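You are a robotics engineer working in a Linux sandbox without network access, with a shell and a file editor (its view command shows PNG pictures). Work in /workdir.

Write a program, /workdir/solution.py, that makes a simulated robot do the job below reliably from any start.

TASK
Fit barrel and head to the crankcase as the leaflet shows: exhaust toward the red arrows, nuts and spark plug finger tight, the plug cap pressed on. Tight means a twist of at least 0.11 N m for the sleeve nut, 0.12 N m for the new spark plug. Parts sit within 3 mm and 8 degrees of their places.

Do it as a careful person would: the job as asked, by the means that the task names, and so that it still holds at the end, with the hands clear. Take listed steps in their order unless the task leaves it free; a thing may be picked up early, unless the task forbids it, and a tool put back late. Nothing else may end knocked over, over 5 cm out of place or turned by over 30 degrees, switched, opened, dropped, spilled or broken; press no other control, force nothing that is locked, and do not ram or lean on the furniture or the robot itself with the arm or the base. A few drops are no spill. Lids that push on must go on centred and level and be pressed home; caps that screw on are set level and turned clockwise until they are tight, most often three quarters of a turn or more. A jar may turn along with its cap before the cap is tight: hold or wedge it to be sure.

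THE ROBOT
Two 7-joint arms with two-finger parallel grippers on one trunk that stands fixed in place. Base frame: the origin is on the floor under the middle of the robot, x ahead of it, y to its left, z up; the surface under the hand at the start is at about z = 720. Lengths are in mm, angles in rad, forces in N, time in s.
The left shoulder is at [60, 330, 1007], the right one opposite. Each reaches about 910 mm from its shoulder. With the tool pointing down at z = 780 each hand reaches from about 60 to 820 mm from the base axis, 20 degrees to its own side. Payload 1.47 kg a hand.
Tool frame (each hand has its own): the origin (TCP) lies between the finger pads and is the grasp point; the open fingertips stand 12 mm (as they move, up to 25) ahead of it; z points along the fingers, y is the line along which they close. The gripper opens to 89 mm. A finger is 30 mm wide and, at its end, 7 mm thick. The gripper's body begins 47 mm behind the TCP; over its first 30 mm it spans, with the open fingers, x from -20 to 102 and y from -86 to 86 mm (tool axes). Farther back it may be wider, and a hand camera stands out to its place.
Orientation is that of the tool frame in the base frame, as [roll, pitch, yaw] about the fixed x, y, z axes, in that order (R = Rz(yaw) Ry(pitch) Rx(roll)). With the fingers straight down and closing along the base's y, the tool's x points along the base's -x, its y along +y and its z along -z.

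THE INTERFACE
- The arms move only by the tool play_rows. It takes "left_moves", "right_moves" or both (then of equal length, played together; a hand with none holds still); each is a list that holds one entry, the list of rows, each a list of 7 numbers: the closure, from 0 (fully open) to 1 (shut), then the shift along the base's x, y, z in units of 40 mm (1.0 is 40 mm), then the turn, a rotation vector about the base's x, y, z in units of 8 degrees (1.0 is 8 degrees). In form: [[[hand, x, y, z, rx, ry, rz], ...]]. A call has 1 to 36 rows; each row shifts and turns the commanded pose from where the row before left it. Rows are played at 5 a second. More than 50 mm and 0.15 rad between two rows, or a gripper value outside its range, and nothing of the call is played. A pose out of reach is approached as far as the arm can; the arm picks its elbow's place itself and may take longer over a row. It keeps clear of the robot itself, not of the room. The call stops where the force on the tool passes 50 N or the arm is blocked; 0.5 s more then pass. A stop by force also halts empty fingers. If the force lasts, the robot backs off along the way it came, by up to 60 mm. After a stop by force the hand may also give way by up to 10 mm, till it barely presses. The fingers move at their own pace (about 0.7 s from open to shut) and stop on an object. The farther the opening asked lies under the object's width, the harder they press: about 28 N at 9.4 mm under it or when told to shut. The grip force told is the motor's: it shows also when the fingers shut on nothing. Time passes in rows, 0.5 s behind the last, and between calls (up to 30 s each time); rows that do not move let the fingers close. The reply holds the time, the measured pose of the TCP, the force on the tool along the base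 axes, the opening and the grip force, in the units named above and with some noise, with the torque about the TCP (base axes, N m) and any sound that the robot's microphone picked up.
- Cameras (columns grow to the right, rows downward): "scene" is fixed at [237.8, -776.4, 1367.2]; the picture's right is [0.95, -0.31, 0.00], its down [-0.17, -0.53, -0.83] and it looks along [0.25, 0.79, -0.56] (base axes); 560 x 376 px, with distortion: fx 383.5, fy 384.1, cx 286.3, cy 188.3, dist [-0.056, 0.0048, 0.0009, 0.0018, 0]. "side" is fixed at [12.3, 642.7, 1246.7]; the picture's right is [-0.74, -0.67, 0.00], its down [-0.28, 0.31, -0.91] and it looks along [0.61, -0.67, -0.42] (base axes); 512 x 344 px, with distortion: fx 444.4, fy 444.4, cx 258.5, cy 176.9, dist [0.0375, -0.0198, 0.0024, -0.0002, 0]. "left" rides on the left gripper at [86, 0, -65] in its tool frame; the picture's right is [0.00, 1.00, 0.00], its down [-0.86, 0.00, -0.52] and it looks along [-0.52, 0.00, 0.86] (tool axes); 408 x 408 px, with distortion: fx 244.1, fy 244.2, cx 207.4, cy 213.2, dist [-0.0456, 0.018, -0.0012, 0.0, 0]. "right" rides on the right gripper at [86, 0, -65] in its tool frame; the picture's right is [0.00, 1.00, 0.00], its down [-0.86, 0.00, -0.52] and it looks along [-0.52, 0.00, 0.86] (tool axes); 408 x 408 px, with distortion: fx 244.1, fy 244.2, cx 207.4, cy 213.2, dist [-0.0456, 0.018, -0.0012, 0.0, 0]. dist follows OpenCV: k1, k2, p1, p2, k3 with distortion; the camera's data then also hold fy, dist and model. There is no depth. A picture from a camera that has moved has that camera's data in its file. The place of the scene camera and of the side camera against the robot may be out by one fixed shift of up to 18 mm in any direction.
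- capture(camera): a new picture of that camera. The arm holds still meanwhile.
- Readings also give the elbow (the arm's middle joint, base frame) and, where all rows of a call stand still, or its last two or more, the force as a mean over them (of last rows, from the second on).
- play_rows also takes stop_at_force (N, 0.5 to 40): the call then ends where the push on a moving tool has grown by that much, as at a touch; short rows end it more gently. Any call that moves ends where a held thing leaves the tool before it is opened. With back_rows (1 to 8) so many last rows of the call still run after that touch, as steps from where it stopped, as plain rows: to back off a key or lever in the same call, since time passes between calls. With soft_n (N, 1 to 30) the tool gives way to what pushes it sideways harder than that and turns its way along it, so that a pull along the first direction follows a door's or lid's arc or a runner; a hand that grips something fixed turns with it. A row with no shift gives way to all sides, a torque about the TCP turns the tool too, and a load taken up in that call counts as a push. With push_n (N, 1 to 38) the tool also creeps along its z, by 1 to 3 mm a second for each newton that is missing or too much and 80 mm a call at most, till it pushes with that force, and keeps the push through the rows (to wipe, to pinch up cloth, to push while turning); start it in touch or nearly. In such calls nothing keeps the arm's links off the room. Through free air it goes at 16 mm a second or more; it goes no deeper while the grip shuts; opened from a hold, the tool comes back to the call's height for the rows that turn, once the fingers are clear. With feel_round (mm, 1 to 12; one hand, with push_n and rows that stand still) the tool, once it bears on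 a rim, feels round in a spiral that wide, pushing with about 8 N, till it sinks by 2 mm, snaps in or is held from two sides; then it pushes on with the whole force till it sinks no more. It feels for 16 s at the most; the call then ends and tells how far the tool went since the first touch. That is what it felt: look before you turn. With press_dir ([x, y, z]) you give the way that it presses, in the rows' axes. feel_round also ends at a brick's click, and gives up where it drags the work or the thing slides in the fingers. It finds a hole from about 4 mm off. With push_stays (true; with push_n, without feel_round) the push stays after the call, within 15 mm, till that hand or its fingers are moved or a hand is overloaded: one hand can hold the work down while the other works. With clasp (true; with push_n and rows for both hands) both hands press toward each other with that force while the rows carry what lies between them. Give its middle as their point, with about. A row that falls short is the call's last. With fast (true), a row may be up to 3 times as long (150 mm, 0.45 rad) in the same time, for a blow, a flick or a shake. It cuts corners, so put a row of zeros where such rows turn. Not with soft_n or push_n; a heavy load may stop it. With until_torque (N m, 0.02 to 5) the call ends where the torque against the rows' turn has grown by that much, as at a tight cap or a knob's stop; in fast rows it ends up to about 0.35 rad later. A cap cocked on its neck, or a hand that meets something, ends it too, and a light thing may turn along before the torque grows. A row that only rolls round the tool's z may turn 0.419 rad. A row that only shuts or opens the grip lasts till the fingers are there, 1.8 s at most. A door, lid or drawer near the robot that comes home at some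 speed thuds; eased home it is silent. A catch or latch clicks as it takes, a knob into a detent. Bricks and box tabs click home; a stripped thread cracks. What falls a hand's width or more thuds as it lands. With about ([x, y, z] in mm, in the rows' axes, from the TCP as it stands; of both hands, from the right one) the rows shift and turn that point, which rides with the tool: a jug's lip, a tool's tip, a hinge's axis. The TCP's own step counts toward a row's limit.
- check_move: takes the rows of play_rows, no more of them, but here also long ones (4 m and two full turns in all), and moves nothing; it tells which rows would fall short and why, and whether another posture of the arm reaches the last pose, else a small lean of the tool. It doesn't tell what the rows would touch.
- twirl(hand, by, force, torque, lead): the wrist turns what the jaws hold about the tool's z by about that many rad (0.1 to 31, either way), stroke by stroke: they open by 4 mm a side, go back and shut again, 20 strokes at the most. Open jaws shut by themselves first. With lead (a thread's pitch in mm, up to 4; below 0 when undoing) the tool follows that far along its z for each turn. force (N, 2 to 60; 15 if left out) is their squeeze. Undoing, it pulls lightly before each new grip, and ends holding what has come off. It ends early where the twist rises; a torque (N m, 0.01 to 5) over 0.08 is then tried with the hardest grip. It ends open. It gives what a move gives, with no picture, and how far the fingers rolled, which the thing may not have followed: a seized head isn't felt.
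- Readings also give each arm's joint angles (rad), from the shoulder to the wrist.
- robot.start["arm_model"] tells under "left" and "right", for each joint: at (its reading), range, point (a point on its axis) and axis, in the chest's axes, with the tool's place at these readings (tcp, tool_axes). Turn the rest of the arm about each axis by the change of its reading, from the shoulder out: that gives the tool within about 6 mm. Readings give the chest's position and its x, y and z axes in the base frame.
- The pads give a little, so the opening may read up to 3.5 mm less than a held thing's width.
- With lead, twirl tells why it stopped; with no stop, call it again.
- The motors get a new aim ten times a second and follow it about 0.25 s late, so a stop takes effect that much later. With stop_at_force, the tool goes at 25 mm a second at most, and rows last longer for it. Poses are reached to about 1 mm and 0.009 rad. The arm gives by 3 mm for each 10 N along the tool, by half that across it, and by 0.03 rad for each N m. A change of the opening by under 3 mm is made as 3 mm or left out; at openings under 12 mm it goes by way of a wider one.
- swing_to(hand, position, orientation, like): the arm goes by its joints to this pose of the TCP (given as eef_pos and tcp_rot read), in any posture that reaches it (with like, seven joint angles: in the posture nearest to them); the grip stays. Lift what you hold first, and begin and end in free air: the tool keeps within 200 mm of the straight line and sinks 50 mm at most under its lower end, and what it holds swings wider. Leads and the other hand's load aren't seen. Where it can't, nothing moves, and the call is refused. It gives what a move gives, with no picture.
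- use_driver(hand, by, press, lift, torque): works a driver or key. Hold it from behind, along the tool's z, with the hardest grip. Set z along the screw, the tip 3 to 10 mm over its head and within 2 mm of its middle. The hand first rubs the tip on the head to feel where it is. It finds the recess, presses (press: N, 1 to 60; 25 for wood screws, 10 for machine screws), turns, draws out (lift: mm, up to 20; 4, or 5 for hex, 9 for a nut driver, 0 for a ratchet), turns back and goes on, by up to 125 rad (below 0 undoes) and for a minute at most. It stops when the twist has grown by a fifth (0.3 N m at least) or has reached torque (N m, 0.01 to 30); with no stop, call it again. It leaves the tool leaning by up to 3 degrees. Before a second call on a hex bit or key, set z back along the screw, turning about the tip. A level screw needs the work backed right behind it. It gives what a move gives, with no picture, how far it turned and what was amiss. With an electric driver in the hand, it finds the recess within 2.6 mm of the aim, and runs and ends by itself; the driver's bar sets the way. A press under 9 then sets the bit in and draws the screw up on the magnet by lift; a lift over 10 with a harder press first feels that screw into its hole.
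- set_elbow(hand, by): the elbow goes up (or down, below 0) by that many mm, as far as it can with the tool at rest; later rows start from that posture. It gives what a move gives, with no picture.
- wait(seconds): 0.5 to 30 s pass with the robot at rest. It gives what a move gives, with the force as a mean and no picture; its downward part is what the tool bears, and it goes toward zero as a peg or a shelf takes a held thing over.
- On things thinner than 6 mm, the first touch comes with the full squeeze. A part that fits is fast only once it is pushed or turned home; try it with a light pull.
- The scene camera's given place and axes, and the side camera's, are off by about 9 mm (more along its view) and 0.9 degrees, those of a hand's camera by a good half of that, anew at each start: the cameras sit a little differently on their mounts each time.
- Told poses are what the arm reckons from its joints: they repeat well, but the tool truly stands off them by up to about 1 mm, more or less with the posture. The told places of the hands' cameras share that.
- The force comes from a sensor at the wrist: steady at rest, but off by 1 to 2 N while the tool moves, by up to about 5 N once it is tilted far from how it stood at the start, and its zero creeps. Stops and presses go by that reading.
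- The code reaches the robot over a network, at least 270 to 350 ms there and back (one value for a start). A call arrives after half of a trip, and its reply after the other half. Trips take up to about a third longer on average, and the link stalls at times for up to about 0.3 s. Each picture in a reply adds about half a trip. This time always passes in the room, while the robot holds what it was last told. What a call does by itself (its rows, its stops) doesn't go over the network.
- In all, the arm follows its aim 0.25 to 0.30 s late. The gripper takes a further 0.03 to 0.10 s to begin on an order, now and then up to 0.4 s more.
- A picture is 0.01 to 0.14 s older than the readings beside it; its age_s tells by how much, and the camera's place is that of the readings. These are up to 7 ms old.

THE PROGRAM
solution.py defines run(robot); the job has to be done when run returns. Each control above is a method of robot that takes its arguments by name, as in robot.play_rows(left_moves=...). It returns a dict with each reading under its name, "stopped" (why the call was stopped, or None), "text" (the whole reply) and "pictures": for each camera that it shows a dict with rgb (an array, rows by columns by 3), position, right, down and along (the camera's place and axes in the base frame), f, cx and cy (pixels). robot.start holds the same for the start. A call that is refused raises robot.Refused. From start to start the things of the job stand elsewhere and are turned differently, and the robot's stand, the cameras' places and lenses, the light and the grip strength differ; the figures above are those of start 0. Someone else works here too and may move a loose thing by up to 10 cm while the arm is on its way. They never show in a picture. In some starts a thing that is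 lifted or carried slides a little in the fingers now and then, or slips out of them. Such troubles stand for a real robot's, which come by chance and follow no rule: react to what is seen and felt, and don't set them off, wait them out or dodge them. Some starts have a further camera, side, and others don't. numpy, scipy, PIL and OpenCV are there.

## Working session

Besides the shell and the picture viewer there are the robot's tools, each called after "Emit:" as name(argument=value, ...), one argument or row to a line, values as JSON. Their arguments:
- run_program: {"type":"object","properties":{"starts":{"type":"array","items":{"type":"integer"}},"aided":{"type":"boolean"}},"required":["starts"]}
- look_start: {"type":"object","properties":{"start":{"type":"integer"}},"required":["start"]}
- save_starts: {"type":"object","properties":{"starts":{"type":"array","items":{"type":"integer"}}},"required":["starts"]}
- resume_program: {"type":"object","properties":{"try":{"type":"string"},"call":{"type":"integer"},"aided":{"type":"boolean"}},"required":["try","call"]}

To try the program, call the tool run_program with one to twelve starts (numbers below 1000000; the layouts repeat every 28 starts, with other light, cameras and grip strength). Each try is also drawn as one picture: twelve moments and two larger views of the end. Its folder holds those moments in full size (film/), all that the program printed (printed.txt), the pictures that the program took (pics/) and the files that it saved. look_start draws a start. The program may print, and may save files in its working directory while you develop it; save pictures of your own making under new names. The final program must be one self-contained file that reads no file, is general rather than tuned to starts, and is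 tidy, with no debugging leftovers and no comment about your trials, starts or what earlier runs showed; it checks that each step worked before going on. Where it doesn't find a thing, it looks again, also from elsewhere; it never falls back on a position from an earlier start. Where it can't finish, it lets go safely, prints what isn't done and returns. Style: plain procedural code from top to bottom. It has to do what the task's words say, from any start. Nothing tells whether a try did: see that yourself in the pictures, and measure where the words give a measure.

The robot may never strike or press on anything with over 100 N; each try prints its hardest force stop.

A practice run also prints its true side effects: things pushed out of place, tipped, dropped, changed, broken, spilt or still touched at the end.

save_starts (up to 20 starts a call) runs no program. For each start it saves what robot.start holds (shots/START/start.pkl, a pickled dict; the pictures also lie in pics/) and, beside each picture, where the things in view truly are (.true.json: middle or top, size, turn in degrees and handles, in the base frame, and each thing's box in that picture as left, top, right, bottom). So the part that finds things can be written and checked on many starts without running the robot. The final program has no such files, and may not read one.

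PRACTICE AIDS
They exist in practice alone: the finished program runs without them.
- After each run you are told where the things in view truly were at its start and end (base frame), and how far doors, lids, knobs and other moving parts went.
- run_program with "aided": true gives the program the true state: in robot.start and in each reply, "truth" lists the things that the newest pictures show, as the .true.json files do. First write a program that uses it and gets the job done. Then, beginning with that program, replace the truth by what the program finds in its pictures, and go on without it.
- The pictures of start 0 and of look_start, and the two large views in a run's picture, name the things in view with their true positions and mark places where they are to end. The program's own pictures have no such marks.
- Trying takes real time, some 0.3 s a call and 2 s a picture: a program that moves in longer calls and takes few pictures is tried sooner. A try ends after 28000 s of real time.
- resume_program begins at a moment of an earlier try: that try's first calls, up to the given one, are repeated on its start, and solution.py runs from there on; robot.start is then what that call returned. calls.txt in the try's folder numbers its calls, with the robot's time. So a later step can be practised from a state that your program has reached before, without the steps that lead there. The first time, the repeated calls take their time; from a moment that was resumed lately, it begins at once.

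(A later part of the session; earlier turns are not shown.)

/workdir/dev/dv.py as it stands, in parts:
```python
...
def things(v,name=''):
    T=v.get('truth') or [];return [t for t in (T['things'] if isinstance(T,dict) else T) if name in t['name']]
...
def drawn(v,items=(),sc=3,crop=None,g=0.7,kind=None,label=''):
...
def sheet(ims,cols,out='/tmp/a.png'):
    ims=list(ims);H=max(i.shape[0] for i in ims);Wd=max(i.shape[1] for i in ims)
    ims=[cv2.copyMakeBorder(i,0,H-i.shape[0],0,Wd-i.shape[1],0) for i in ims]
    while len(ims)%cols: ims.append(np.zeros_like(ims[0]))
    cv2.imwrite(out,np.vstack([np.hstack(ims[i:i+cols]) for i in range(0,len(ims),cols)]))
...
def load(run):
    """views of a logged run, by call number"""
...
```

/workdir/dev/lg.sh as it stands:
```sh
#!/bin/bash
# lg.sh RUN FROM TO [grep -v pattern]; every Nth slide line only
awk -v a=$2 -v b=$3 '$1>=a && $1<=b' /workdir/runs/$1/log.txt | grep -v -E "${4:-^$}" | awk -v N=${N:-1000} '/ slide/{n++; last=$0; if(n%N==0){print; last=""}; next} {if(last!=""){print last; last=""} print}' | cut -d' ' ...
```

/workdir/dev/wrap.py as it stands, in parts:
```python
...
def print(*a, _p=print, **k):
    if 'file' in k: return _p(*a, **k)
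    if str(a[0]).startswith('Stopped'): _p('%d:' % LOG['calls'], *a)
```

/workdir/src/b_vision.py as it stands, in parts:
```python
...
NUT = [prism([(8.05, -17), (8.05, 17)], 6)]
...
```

```bash
cd /workdir; W=125 dev/lg.sh 031_start93 548 560 'fit.*fit_rod|settle'; for a in 712 806 850 886; do W=125 dev/lg.sh 031_start93 $((a-4)) $((a+5)) 'fit.*fit_rod|settle|travel'; done; echo; W=125 dev/lg.sh 031_start87 918 927 'fit.*fit_rod|settle';  W=125 dev/lg.sh 031_start87 978 987 'fit.*fit_rod|settle|TROUBLE no'
```

```text
548 r [635.7 -84.8 804.7] [2.2 1.2 -0.7] 0.18 w46.7/0 travel<take 
549 r [636 -85.7 773] [2.2 1.1 -0.5] 0.18 w46.7/0 travel<take 
550 look r take 
550 fit brass 1 [639.2 -73.8 727] by [-0.1 -0.4 0] [0 0 0] 0.80 take
554 r [636.3 -86.5 750.5] [-0.1 -0.4 6.2] 0.15 w47.3/1 slide<take 
555 r [635.4 -84.6 753.2] [-2.3 0.3 9.9] 0.32 w24.1/2 jaws<take 
556 r [635.2 -84.8 753.2] [2.2 1.3 -0.5] 0.17 w46.4/0 jaws<take 
557 r [634.8 -86.1 770.1] [2.2 1.5 -0.6] 0.16 w46.4/0 take 
557 TROUBLE the fingers did not get hold of the nut take
558 r [635 -86.5 770.6] [2.2 1.4 -0.6] 0.16 w46.4/0 get_clear<recover 
559 r [634.6 -86.2 810.6] [2.4 1.6 -0.7] 0.16 w46.4/0 travel<look_at 
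559 TROUBLE no free way for the right arm travel<look_at<survey<recover
559 TROUBLE no free way for the right arm travel<look_at<survey<recover
559 TROUBLE no free way for the right arm travel<park<look_at<survey
560 r [636 -110.5 831.9] [2.7 1.4 -0.6] 0.22 w46.4/0 travel<look_at 
710 look r take 
710 fit brass 1 [634.9 -65.2 727] by [-1.5 0.5 0] [0 0 0.3] 0.89 take
714 r [631.5 -53.7 751.4] [-1 -0.1 6.3] -0.06 w44.4/0 slide<take 
715 r [632.6 -53.4 754.1] [-2.3 -0.9 10.3] -0.11 w22.0/2 jaws<take 
716 r [632.5 -53.4 754.1] [0.3 0.1 0] -0.03 w44.4/0 jaws<take 
717 r [630.5 -54 771.6] [0.4 0 -0.3] -0.03 w44.4/0 take 
717 TROUBLE the fingers did not get hold of the nut take
808 r [635.5 -89.5 750.9] [0.9 -0.6 5.4] 0.28 w40.0/1 slide<take 
809 r [636.6 -88.8 753.5] [0.9 -0.2 8] 0.33 w17.7/1 jaws<take 
810 r [636.5 -89 753.5] [2.5 0.7 -0.2] 0.29 w40.0/0 jaws<take 
811 r [634.4 -89.2 771.4] [2.3 0.7 -0.5] 0.25 w40.0/0 take 
811 TROUBLE the fingers did not get hold of the nut take
849 look r take 
849 fit brass 1 [635.5 -75.4 730.1] by [0.4 -2.9 0] [0 0 3.4] 0.80 take
852 r [630.8 -64.2 752.8] [0.5 -0.1 -0.4] -0.03 w42.9/0 slide<take 
853 r [632.6 -63.3 755.6] [2.6 0.4 1.7] 0.00 w20.3/1 jaws<take 
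854 r [632.7 -63.3 755.7] [0.6 -0.1 -0.4] -0.01 w43.2/0 jaws<take 
855 r [630.7 -64 776.6] [0.8 -0.2 -0.6] -0.06 w43.2/0 take 
855 TROUBLE the fingers did not get hold of the nut take
885 look l take 
885 fit brass 1 [637.5 -80 727.4] by [0.3 1 0] [0 0 -1.3] 0.76 take
888 l [632.3 -57 753.9] [0.3 0.4 1] 0.00 w32.8/0 slide<take 
889 l [635.2 -56 756.5] [2.5 0.6 2.4] 0.07 w10.4/1 jaws<take 
890 l [635.3 -56 756.5] [0.5 0.2 0.2] 0.00 w32.5/0 jaws<take 
891 l [632.2 -56.8 778.3] [0.5 0.3 0] -0.03 w32.5/0 take 
891 TROUBLE the fingers did not get hold of the nut take
891 TROUBLE the nut could not be fitted run

922 r [851 -40.7 748.9] [1.3 1.3 -0.4] 0.08 w44.7/0 slide<take 
923 r [851 -40.7 749.2] [1 1.4 0.2] 0.02 w21.2/1 jaws<take 
924 r [851 -40.8 749] [1.1 1.5 -0.1] -0.01 w44.1/0 jaws<take 
925 r [850.6 -40.7 772.3] [1.6 1.1 -0.5] 0.08 w44.1/0 take 
925 TROUBLE the fingers did not get hold of the nut take
926 r [850.6 -40.7 772.4] [1.5 1.3 -0.7] 0.05 w44.1/0 get_clear<recover 
926 TROUBLE no free way for the right arm travel<park<look_at<survey
926 TROUBLE no free way for the right arm travel<park<look_at<survey
927 r [831.4 -110.9 768.5] [1.5 1.4 -0.9] 0.04 w44.1/0 travel<park 
978 r [830.4 -89.4 772.9] [0.8 1.2 -0.6] -0.02 w40.0/0 travel<take 
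979 r [852.7 -33.5 772.1] [0.9 1.6 -0.1] -0.03 w40.0/0 travel<take 
980 look r take 
980 fit brass 1 [858.6 -22.8 727] by [-0.7 1 0] [0 0 -0.3] 0.69 take
983 r [851.7 -32.5 747.7] [1.4 1.5 -0.4] 0.03 w40.0/0 slide<take 
984 r [851.7 -32.6 747.7] [1.5 1.4 -0.3] 0.02 w17.1/0 jaws<take 
985 r [851.7 -32.6 747.7] [1.4 1.4 -0.5] 0.03 w40.0/0 jaws<take 
986 r [851.9 -32.2 772.5] [1.5 1.6 -0.1] 0.03 w40.0/0 take 
986 TROUBLE the fingers did not get hold of the nut take
987 r [851.5 -32.2 771.9] [1.3 1.3 -0.5] 0.04 w40.0/0 get_clear<recover 
```

```bash
cd /workdir; cat > /tmp/e5.py <<'E'
exec(open('/workdir/dev/dv.py').read())
ims=[]
for run,lo in (('031_start93',540),('031_start87',900)):
    V=load(run)
    for v in V.values():
        if v['call']>lo and v['where'].startswith('take') and v['tool'][0][2]<800 and v['tool'][0][0]>v['engine'][0][0]+80 and abs(v['tool'][0][1]-v['engine'][0][1])<80:
            part=min([p for p in v['loose'] if p['kind']=='nut'],key=lambda p:np.linalg.norm(p['p']-v['tool'][0]));t=min(things(v,'nut'),key=lambda t:np.linalg.norm(t['centre']-part['p']))
            R=v['tool'][1];print(run,v['call'],v['hand'],part['p'],t['centre'],'axis',part['R'][:,2],'z',R[:,2],'y',R[:,1],'w',v['width'])
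            ims.append(drawn(v,[(NUT,part['p'],part['R'])],sc=1.1,label='%s %d'%(run[-2:],v['call'])))
sheet(ims,4)
E
python /tmp/e5.py
```

```text
031_start93 550 right [639.36 -73.39 727.  ] [640.0, -74.0, 727.0] axis [ 0.26 -0.97 -0.  ] z [ 0.46  0.74 -0.5 ] y [ 0.76 -0.62 -0.22] w 46.7
031_start93 710 right [636.34 -65.72 727.  ] [636.0, -67.0, 727.0] axis [-0. -1. -0.] z [ 0.53 -0.65 -0.55] y [-0.65 -0.72  0.23] w 44.1
031_start93 799 right [636.89 -77.68 727.  ] [638.0, -78.0, 727.0] axis [-0.02 -1.   -0.  ] z [ 0.34  0.79 -0.5 ] y [ 0.81 -0.52 -0.26] w 40.0
031_start93 849 right [635.14 -72.56 730.09] [636.0, -77.0, 727.0] axis [-0.04 -0.93  0.37] z [ 0.45 -0.75 -0.49] y [-0.75 -0.61  0.26] w 42.9
031_start93 885 left [637.18 -80.96 727.38] [637.0, -79.0, 727.0] axis [-0.04  0.93  0.36] z [ 0.25 -0.85 -0.47] y [-0.92 -0.35  0.14] w 32.8
031_start87 916 right [855.22 -28.77 727.  ] [857.0, -29.0, 727.0] axis [-0.19  0.98  0.  ] z [ 0.53  0.69 -0.5 ] y [ 0.76 -0.65 -0.1 ] w 44.7
031_start87 980 right [859.34 -23.88 727.  ] [859.0, -23.0, 727.0] axis [0.23 0.97 0.  ] z [ 0.52  0.7  -0.49] y [ 0.79 -0.62 -0.04] w 40.0
031_start87 1045 right [857.92 -23.03 727.  ] [858.0, -24.0, 727.0] axis [0.53 0.85 0.  ] z [ 0.54  0.67 -0.51] y [ 0.77 -0.64 -0.03] w 32.8
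```

View /tmp/a.png

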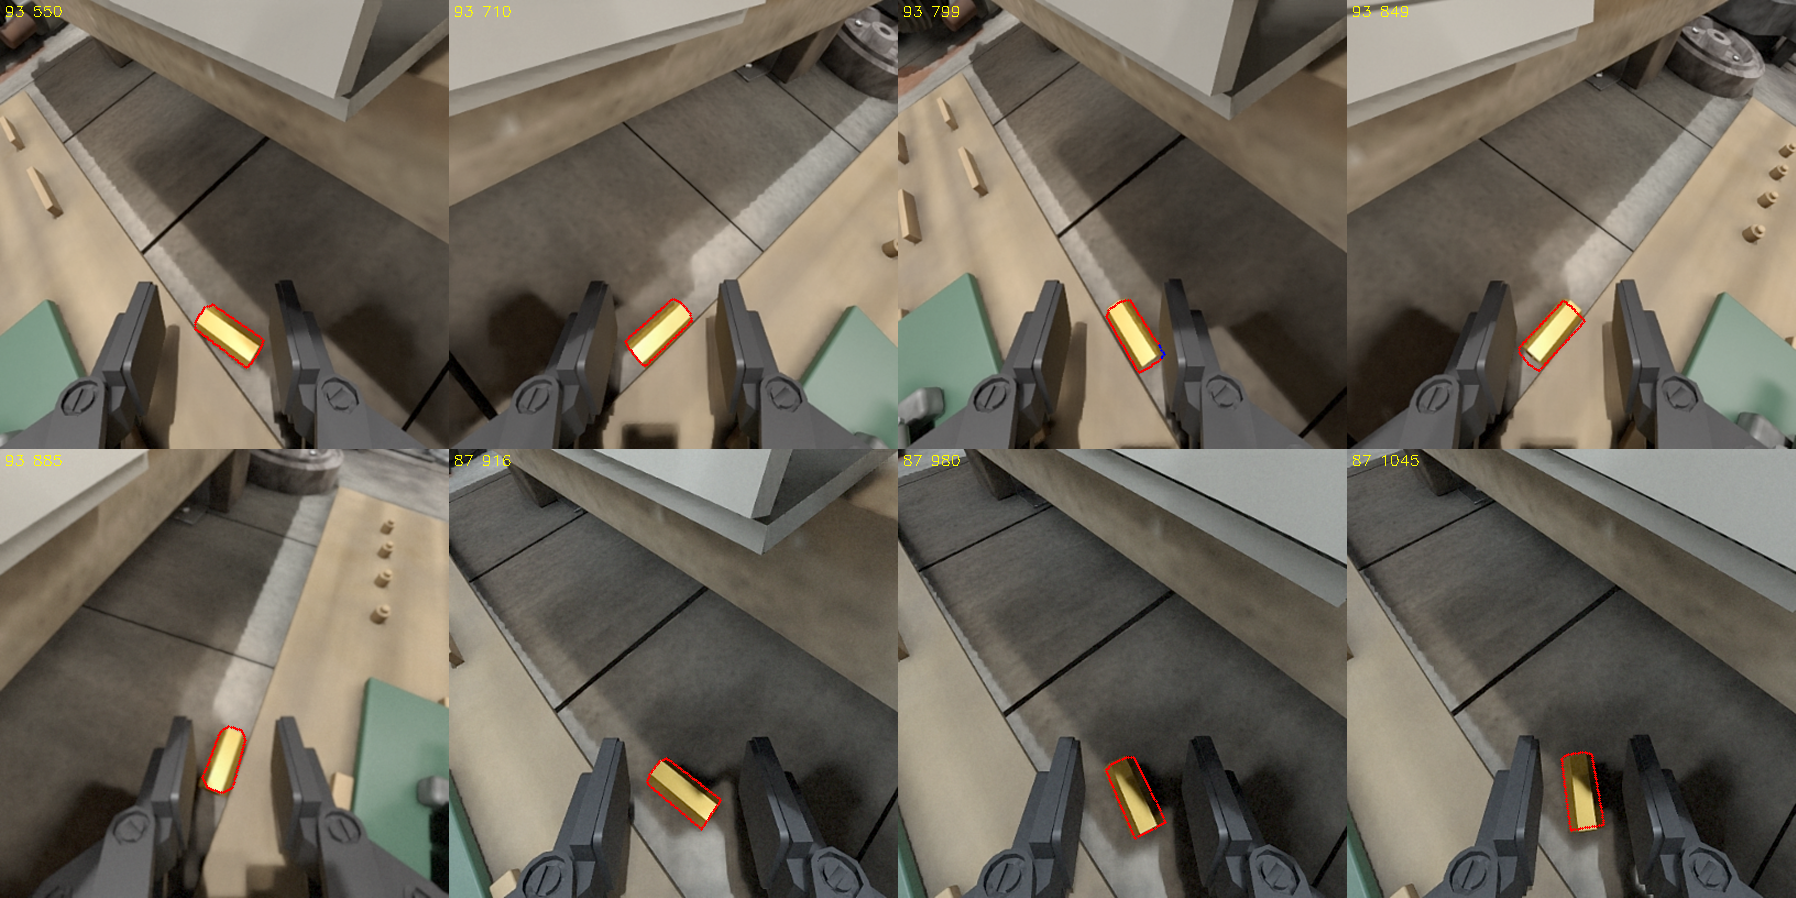

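```bash
cd /workdir; X='fit.*fit_rod|settle|travel|look|fit .*(survey|shows|offset)'; echo 85; W=135 dev/lg.sh 031_start85 203 248 "$X" | grep -v -E 'jaws|get_clear'; W=135 dev/lg.sh 031_start85 746 753 "$X";  W=135 dev/lg.sh 031_start85 778 785 "$X"; echo 109; W=135 dev/lg.sh 031_start109 935 982 "$X";  echo 96; W=135 dev/lg.sh 031_start96 900 908 "$X"; echo 107; W=135 dev/lg.sh 031_start107 360 368 "$X"
```

```text
85
206 load head [394.9 324.7 952.3] tilt 0 by [0.4 0 -0.1] [0 -0.4 -0.1] 0.47 0.51 TRUE [1.1 0.3 18.7] 1
212 l [394.4 324.3 967.2] [0.5 0.5 2.4] -0.01 w85.3/28 slide<feel_on 
213 l [390.2 323.4 936.2] [-0.7 -0.3 -0.8] 0.05 w85.3/28 feel_on<put_on  row 2 : it sank and bears again, or is held from two sides
215 l [390.4 323.3 936.1] [0.1 -0.3 -1.9] 0.00 w85.3/28 slide<put_on  row 4 : FORCE
216 load head [392.7 325.3 908.1] tilt 5 by [0.1 -0.1 0.3] [-0.1 0.5 0] 0.52 0.54 TRUE [1.3 -0.3 -6.1] 0
218 l [390.4 323.4 935.9] [0.1 -0.2 -1.6] 0.00 w85.3/28 slide<put_on  row 4 : FORCE
219 load head [392.7 325.3 908.1] tilt 5 by [0 0 0.2] [0 0.3 0] 0.55 0.56 TRUE [1.3 -0.3 -6.1] 0
221 l [390.6 323.3 935.8] [-0.1 -0.3 -1.7] -0.01 w85.3/27 slide<put_on  row 4 : FORCE
222 load head [393 325.2 908.1] tilt 5 by [0.1 0 0.1] [0 0 0] 0.56 0.57 TRUE [1 -0.2 -6.1] 0
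222 TROUBLE the head did not slide down put_on
225 load head [392.6 325.8 951.5] tilt 5 by [0 0 0.1] [0 0 0] 0.54 0.54 TRUE [-0.6 -1.8 17.5] 5
227 load head [393.9 324.5 951.9] tilt 0 by [-0.1 0 0] [-0.1 0 0.1] 0.52 0.54 TRUE [1.1 0.5 18.1] 0
243 l [392.8 324.9 931.5] [-3.4 0.7 8.6] -0.01 w85.3/28 slide<put_on 
244 load head [393.5 324.8 903.6] tilt 0 by [0 0 -0.1] [0 -0.1 0] 0.57 0.58 TRUE [0.5 0.2 -1.6] 0
246 l [392.8 324.5 975.1] [0.3 0.2 0.1] -0.01 w88.8/0 let_go 
248 DONE head cpu 18
747 fit white 1 [538.1 72.1 735] by [0.1 1.6 0] [0 0 1.5] 0.63 take
750 r [532.4 80.7 762.2] [-0.4 0.8 -1.2] -0.03 w32.8/0 slide<take 
751 r [532.4 80.8 762.3] [-0.4 0.8 -1.2] -0.04 w12.7/0 jaws<take 
752 r [532.4 80.8 762.3] [-0.4 0.8 -1.1] -0.04 w32.8/0 jaws<take 
753 r [532.4 81.4 785.7] [-0.8 0.5 -1.1] 0.00 w32.8/0 take 
753 TROUBLE the fingers did not get hold of the plug take
779 fit white 1 [537.8 71.8 733.9] by [0.1 1.9 0] [0 0 -0.1] 0.76 take
782 l [531.3 80.2 761.5] [0.1 -0.2 0.1] 0.05 w32.8/0 slide<take 
783 l [531.3 80.2 761.5] [0.1 -0.2 0.1] 0.04 w12.7/0 jaws<take 
784 l [531.3 80.2 761.5] [0.1 -0.2 0.1] 0.05 w32.8/0 jaws<take 
785 l [530.8 80.8 785.4] [0.2 -0.1 0] 0.03 w32.8/0 take 
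785 TROUBLE the fingers did not get hold of the plug take
109
935 r [521.7 -189 760.6] [-0.8 0.6 0.4] -0.05 w19.6/28 jaws<take 
936 r [521.3 -189.3 784.9] [-0.9 0.4 -0.1] -0.05 w19.6/28 take 
937 load cap [517.8 -173.6 766.4] tilt 90 by [-0.1 -0.1 0] [-0.1 0 0] 0.53 0.61 TRUE [-0.8 4.6 -0.4] 90
942 load cap [493.4 26.2 1033.5] tilt 0 by [0 0 0.3] [-0.1 0 0] 0.42 0.66 TRUE [-0.4 -0.2 -4.5] 180
964 r [484.4 41.3 1030.5] [-1.2 0.2 11.3] 0.11 w19.6/27 slide<put_on 
965 load cap [493.5 25.1 1014.9] tilt 0 by [0 0 0] [0 0 0] 0.00 0.21 TRUE [0.5 -0.1 7.1] 179
969 r [484.7 41.5 1030.4] [-2.7 -0.5 20.6] 0.06 w19.6/28 slide<put_on 
970 load cap [493.9 25.3 1014.8] tilt 1 by [0 0 0] [0 0 0] 0.00 0.20 TRUE [0.1 -0.3 7.2] 179
978 r [486 41.2 1021.6] [-1.7 -1.1 27.9] 0.05 w19.6/28 slide<put_on 
979 load cap [495.4 25 1006.1] tilt 1 by [0 0 0] [0 0 0] 0.00 0.29 TRUE [0.6 -1 15.9] 178
979 TROUBLE the cap did not slide down put_on
980 r [486.1 41.2 1021.6] [-1.4 -1.1 27.9] 0.06 w19.6/27 get_clear<recover 
981 r [484 40.9 1029.5] [-0.9 -0.2 -0.9] 0.08 w19.6/27 get_clear<recover 
982 r [484.1 40.7 1047.6] [-0.9 -0.2 -1] 0.07 w19.6/28 get_clear<recover 
96
901 fit red 1 [601.6 4.2 742] by [0.7 -0.4 0] [0 0 -0.2] 0.77 take
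905 r [601.4 -1.2 762.7] [-0.9 -0.1 0.8] -0.09 w41.2/0 slide<take 
906 r [601.3 -1.3 761.9] [-0.9 -0.1 0.8] -0.08 w20.1/0 jaws<take 
907 r [601.4 -1.3 762.1] [-1 -0.2 0.5] -0.09 w41.2/0 jaws<take 
908 r [600.5 -2.5 785.3] [-1.1 0 0.6] -0.10 w41.2/0 take 
908 TROUBLE the fingers did not get hold of the cap take
107
365 r [599.8 -81.6 762.6] [-0.4 0.1 4] -0.02 w40.1/0 slide<take 
366 r [599.7 -82.3 760.9] [0.6 -0.1 2.3] -0.03 w16.7/0 jaws<take 
367 r [599.4 -82 760.9] [1.7 0.7 0.1] -0.04 w39.5/0 jaws<take 
368 r [599.2 -81.9 785.2] [-0.3 0.4 0] -0.04 w39.5/0 take 
368 TROUBLE the fingers did not get hold of the nut take
```

```bash
cd /workdir; X='fit.*fit_rod|travel|look|fit .*(survey|shows|offset)'; echo 95; W=135 dev/lg.sh 031_start95 878 883 "$X"; W=135 dev/lg.sh 031_start95 922 936 "$X"; echo 91;  W=135 dev/lg.sh 031_start91 84 90 "$X"; W=135 dev/lg.sh 031_start91 120 126 "$X"; echo slides; grep ' load ' runs/031_*/log.txt | awk '{s=$0; sub(/.*by \[/,"",s); split(s,a,/[] []+/); if (a[1]^2+a[2]^2+a[3]^2>6 || a[4]^2+a[5]^2+a[6]^2>16) print}' | sed 's/runs.031_start//; s/.log.txt//' | cut -c1-130; echo feel; grep -h 'feel_on' runs/031_*/log.txt | grep ' row' | grep -v 'slide<' | sed 's/.*row [0-9]* : //' | cut -c1-70 | sort | uniq -c
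```

```text
95
878 r [597.4 -331.1 845.6] [-0.6 0.1 -0.1] -0.03 w34.1/0 jaws<take 
883 fit red 1 [612.1 -349.5 742.9] by [1.5 -0.9 0] [0 0 8.3] 0.10 take
883 TROUBLE the cap is not where it was take
922 load cap [685.8 -352.5 765] tilt 90 by [0.5 -0.1 0] [0 0.3 0] 0.53 0.79 TRUE [4.2 -0.5 0] 90
927 load cap [642.7 -26.1 1034.4] tilt 12 by [0.1 -0.7 1.2] [11.2 3 0] 0.46 0.83 TRUE [0.3 0.1 -5.4] 179
928 r [645.6 -37.3 1045.3] [-3.3 2.2 7.5] -0.04 w19.5/28 settle<feel_on 
929 r [646.6 -38.2 1045.3] [-3.4 3.8 13.4] -0.08 w19.5/27 settle<feel_on 
930 r [646.8 -38.2 1045.5] [-4.3 5.6 18] -0.08 w19.5/28 settle<feel_on 
931 r [647.5 -40.8 1045.1] [-3.5 5.2 24.2] -0.08 w19.5/28 settle<feel_on 
932 r [648 -41.5 1045] [-3.4 3.2 29.3] -0.09 w19.5/28 settle<feel_on 
933 r [650.4 -48.3 1033.9] [-0.5 -3.2 21.8] -0.04 w19.5/27 settle<feel_on 
933 TROUBLE the right hand did not get where it was sent (None) settle<feel_on<put_on
934 r [650.4 -48 1033.9] [-0.5 -2.9 21.9] -0.06 w19.5/28 get_clear<recover 
935 r [649.5 -47.7 1034.4] [1.6 0 3.4] -0.16 w19.5/28 get_clear<recover 
936 r [648 -46.7 1047.3] [-0.6 0.2 0] -0.08 w19.5/28 get_clear<recover 
91
84 l [636.8 235.9 818.8] [0 -0.2 0.4] -0.03 w26.6/26 jaws<take 
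85 l [635.9 235.7 855.4] [0 -0.8 -6.8] 0.00 w26.6/26 take 
86 load barrel [637 204.4 851.6] tilt 0 by [-0.1 -0.4 0.1] [-0.1 -0.3 0.2] 0.84 0.85 TRUE [-12 0.6 -41.6] 0
86 TROUBLE the barrel cannot be fitted in this grip put_on
87 l [635.9 235.8 855.2] [0.2 -0.5 -6.6] 0.00 w26.6/26 get_clear<recover 
88 load barrel [636.9 204.4 851.4] tilt 0 by [0 -0.1 -0.1] [-0.1 -0.1 0.1] 0.85 0.86 TRUE [-11.9 0.6 -41.4] 0
88 TROUBLE the barrel cannot be fitted in this grip put_on
89 l [635.9 235.8 855.2] [0.2 -0.5 -6.6] 0.00 w26.6/25 get_clear<recover 
121 l [511.5 230.8 819.3] [0.6 -0.3 -0.1] 0.01 w42.1/0 slide<take 
122 l [511.4 230.8 819.4] [0.2 -0.1 0.4] -0.02 w26.6/26 jaws<take 
123 l [512.1 230.4 854.5] [0.3 0 -7.3] -0.01 w26.6/26 take 
124 load barrel [543.6 231.2 850.2] tilt 0 by [0.5 -0.2 0.4] [0.1 -0.5 0] 0.89 0.91 TRUE [-0.6 -11.2 -41.2] 0
124 TROUBLE the barrel cannot be fitted in this grip put_on
125 l [511.9 230.5 854.5] [0.5 -0.1 -7] -0.01 w26.6/26 get_clear<recover 
126 load barrel [543.3 231.3 850.2] tilt 0 by [0 0 0] [0 -0.1 0.1] 0.89 0.89 TRUE [-0.3 -11.3 -41.2] 0
126 TROUBLE the barrel cannot be fitted in this grip put_on
slides
109:143 236 load head gasket [494.5 25.9 950.4] tilt 5 by [0.1 0.3 -3.4] [-5.4 0 0.5] 0.32 0.58 TRUE [-0.5 0.1 0.6] 5
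88:972 1966 load nut [668.7 49 967.9] tilt 7 by [3.8 -2.7 -0.4] [-3.5 -5.9 0] 0.37 0.76 TRUE [-0.7 1 -0.9] 2
94:384 617 load nut [522.2 -343.7 760.8] tilt 103 by [-0.1 0 -1] [1.1 -13.4 0.2] 0.47 0.83 TRUE [0.8 0.7 1.2] 90
94:862 1638 load plug [597.9 -21.2 984.9] tilt 1 by [4.8 4.4 -1.9] [-0.5 0 0] 0.20 0.45 TRUE [-4.9 -4.8 1.1] 1
95:625 1199 load nut [617.2 0.1 968.4] tilt 8 by [0.7 -0.5 -0.8] [-5.6 -5.5 0] 0.41 0.73 TRUE [-0.2 -0.1 -1.4] 2
95:927 1842 load cap [642.7 -26.1 1034.4] tilt 12 by [0.1 -0.7 1.2] [11.2 3 0] 0.46 0.83 TRUE [0.3 0.1 -5.4] 179
98:153 258 load head gasket [543.9 75.2 950] tilt 6 by [-0.3 0 -3.2] [-1 6.3 0.4] 0.38 0.58 TRUE [0.1 -0.2 0] 6
99:966 1959 load nut [667.7 -4.5 948] tilt 1 by [2 -1.7 0.6] [0.7 0.6 0] 0.47 0.85 TRUE [-1.7 2.5 -2] 1
feel
     48 it sank and bears again, or is held from two sides
```

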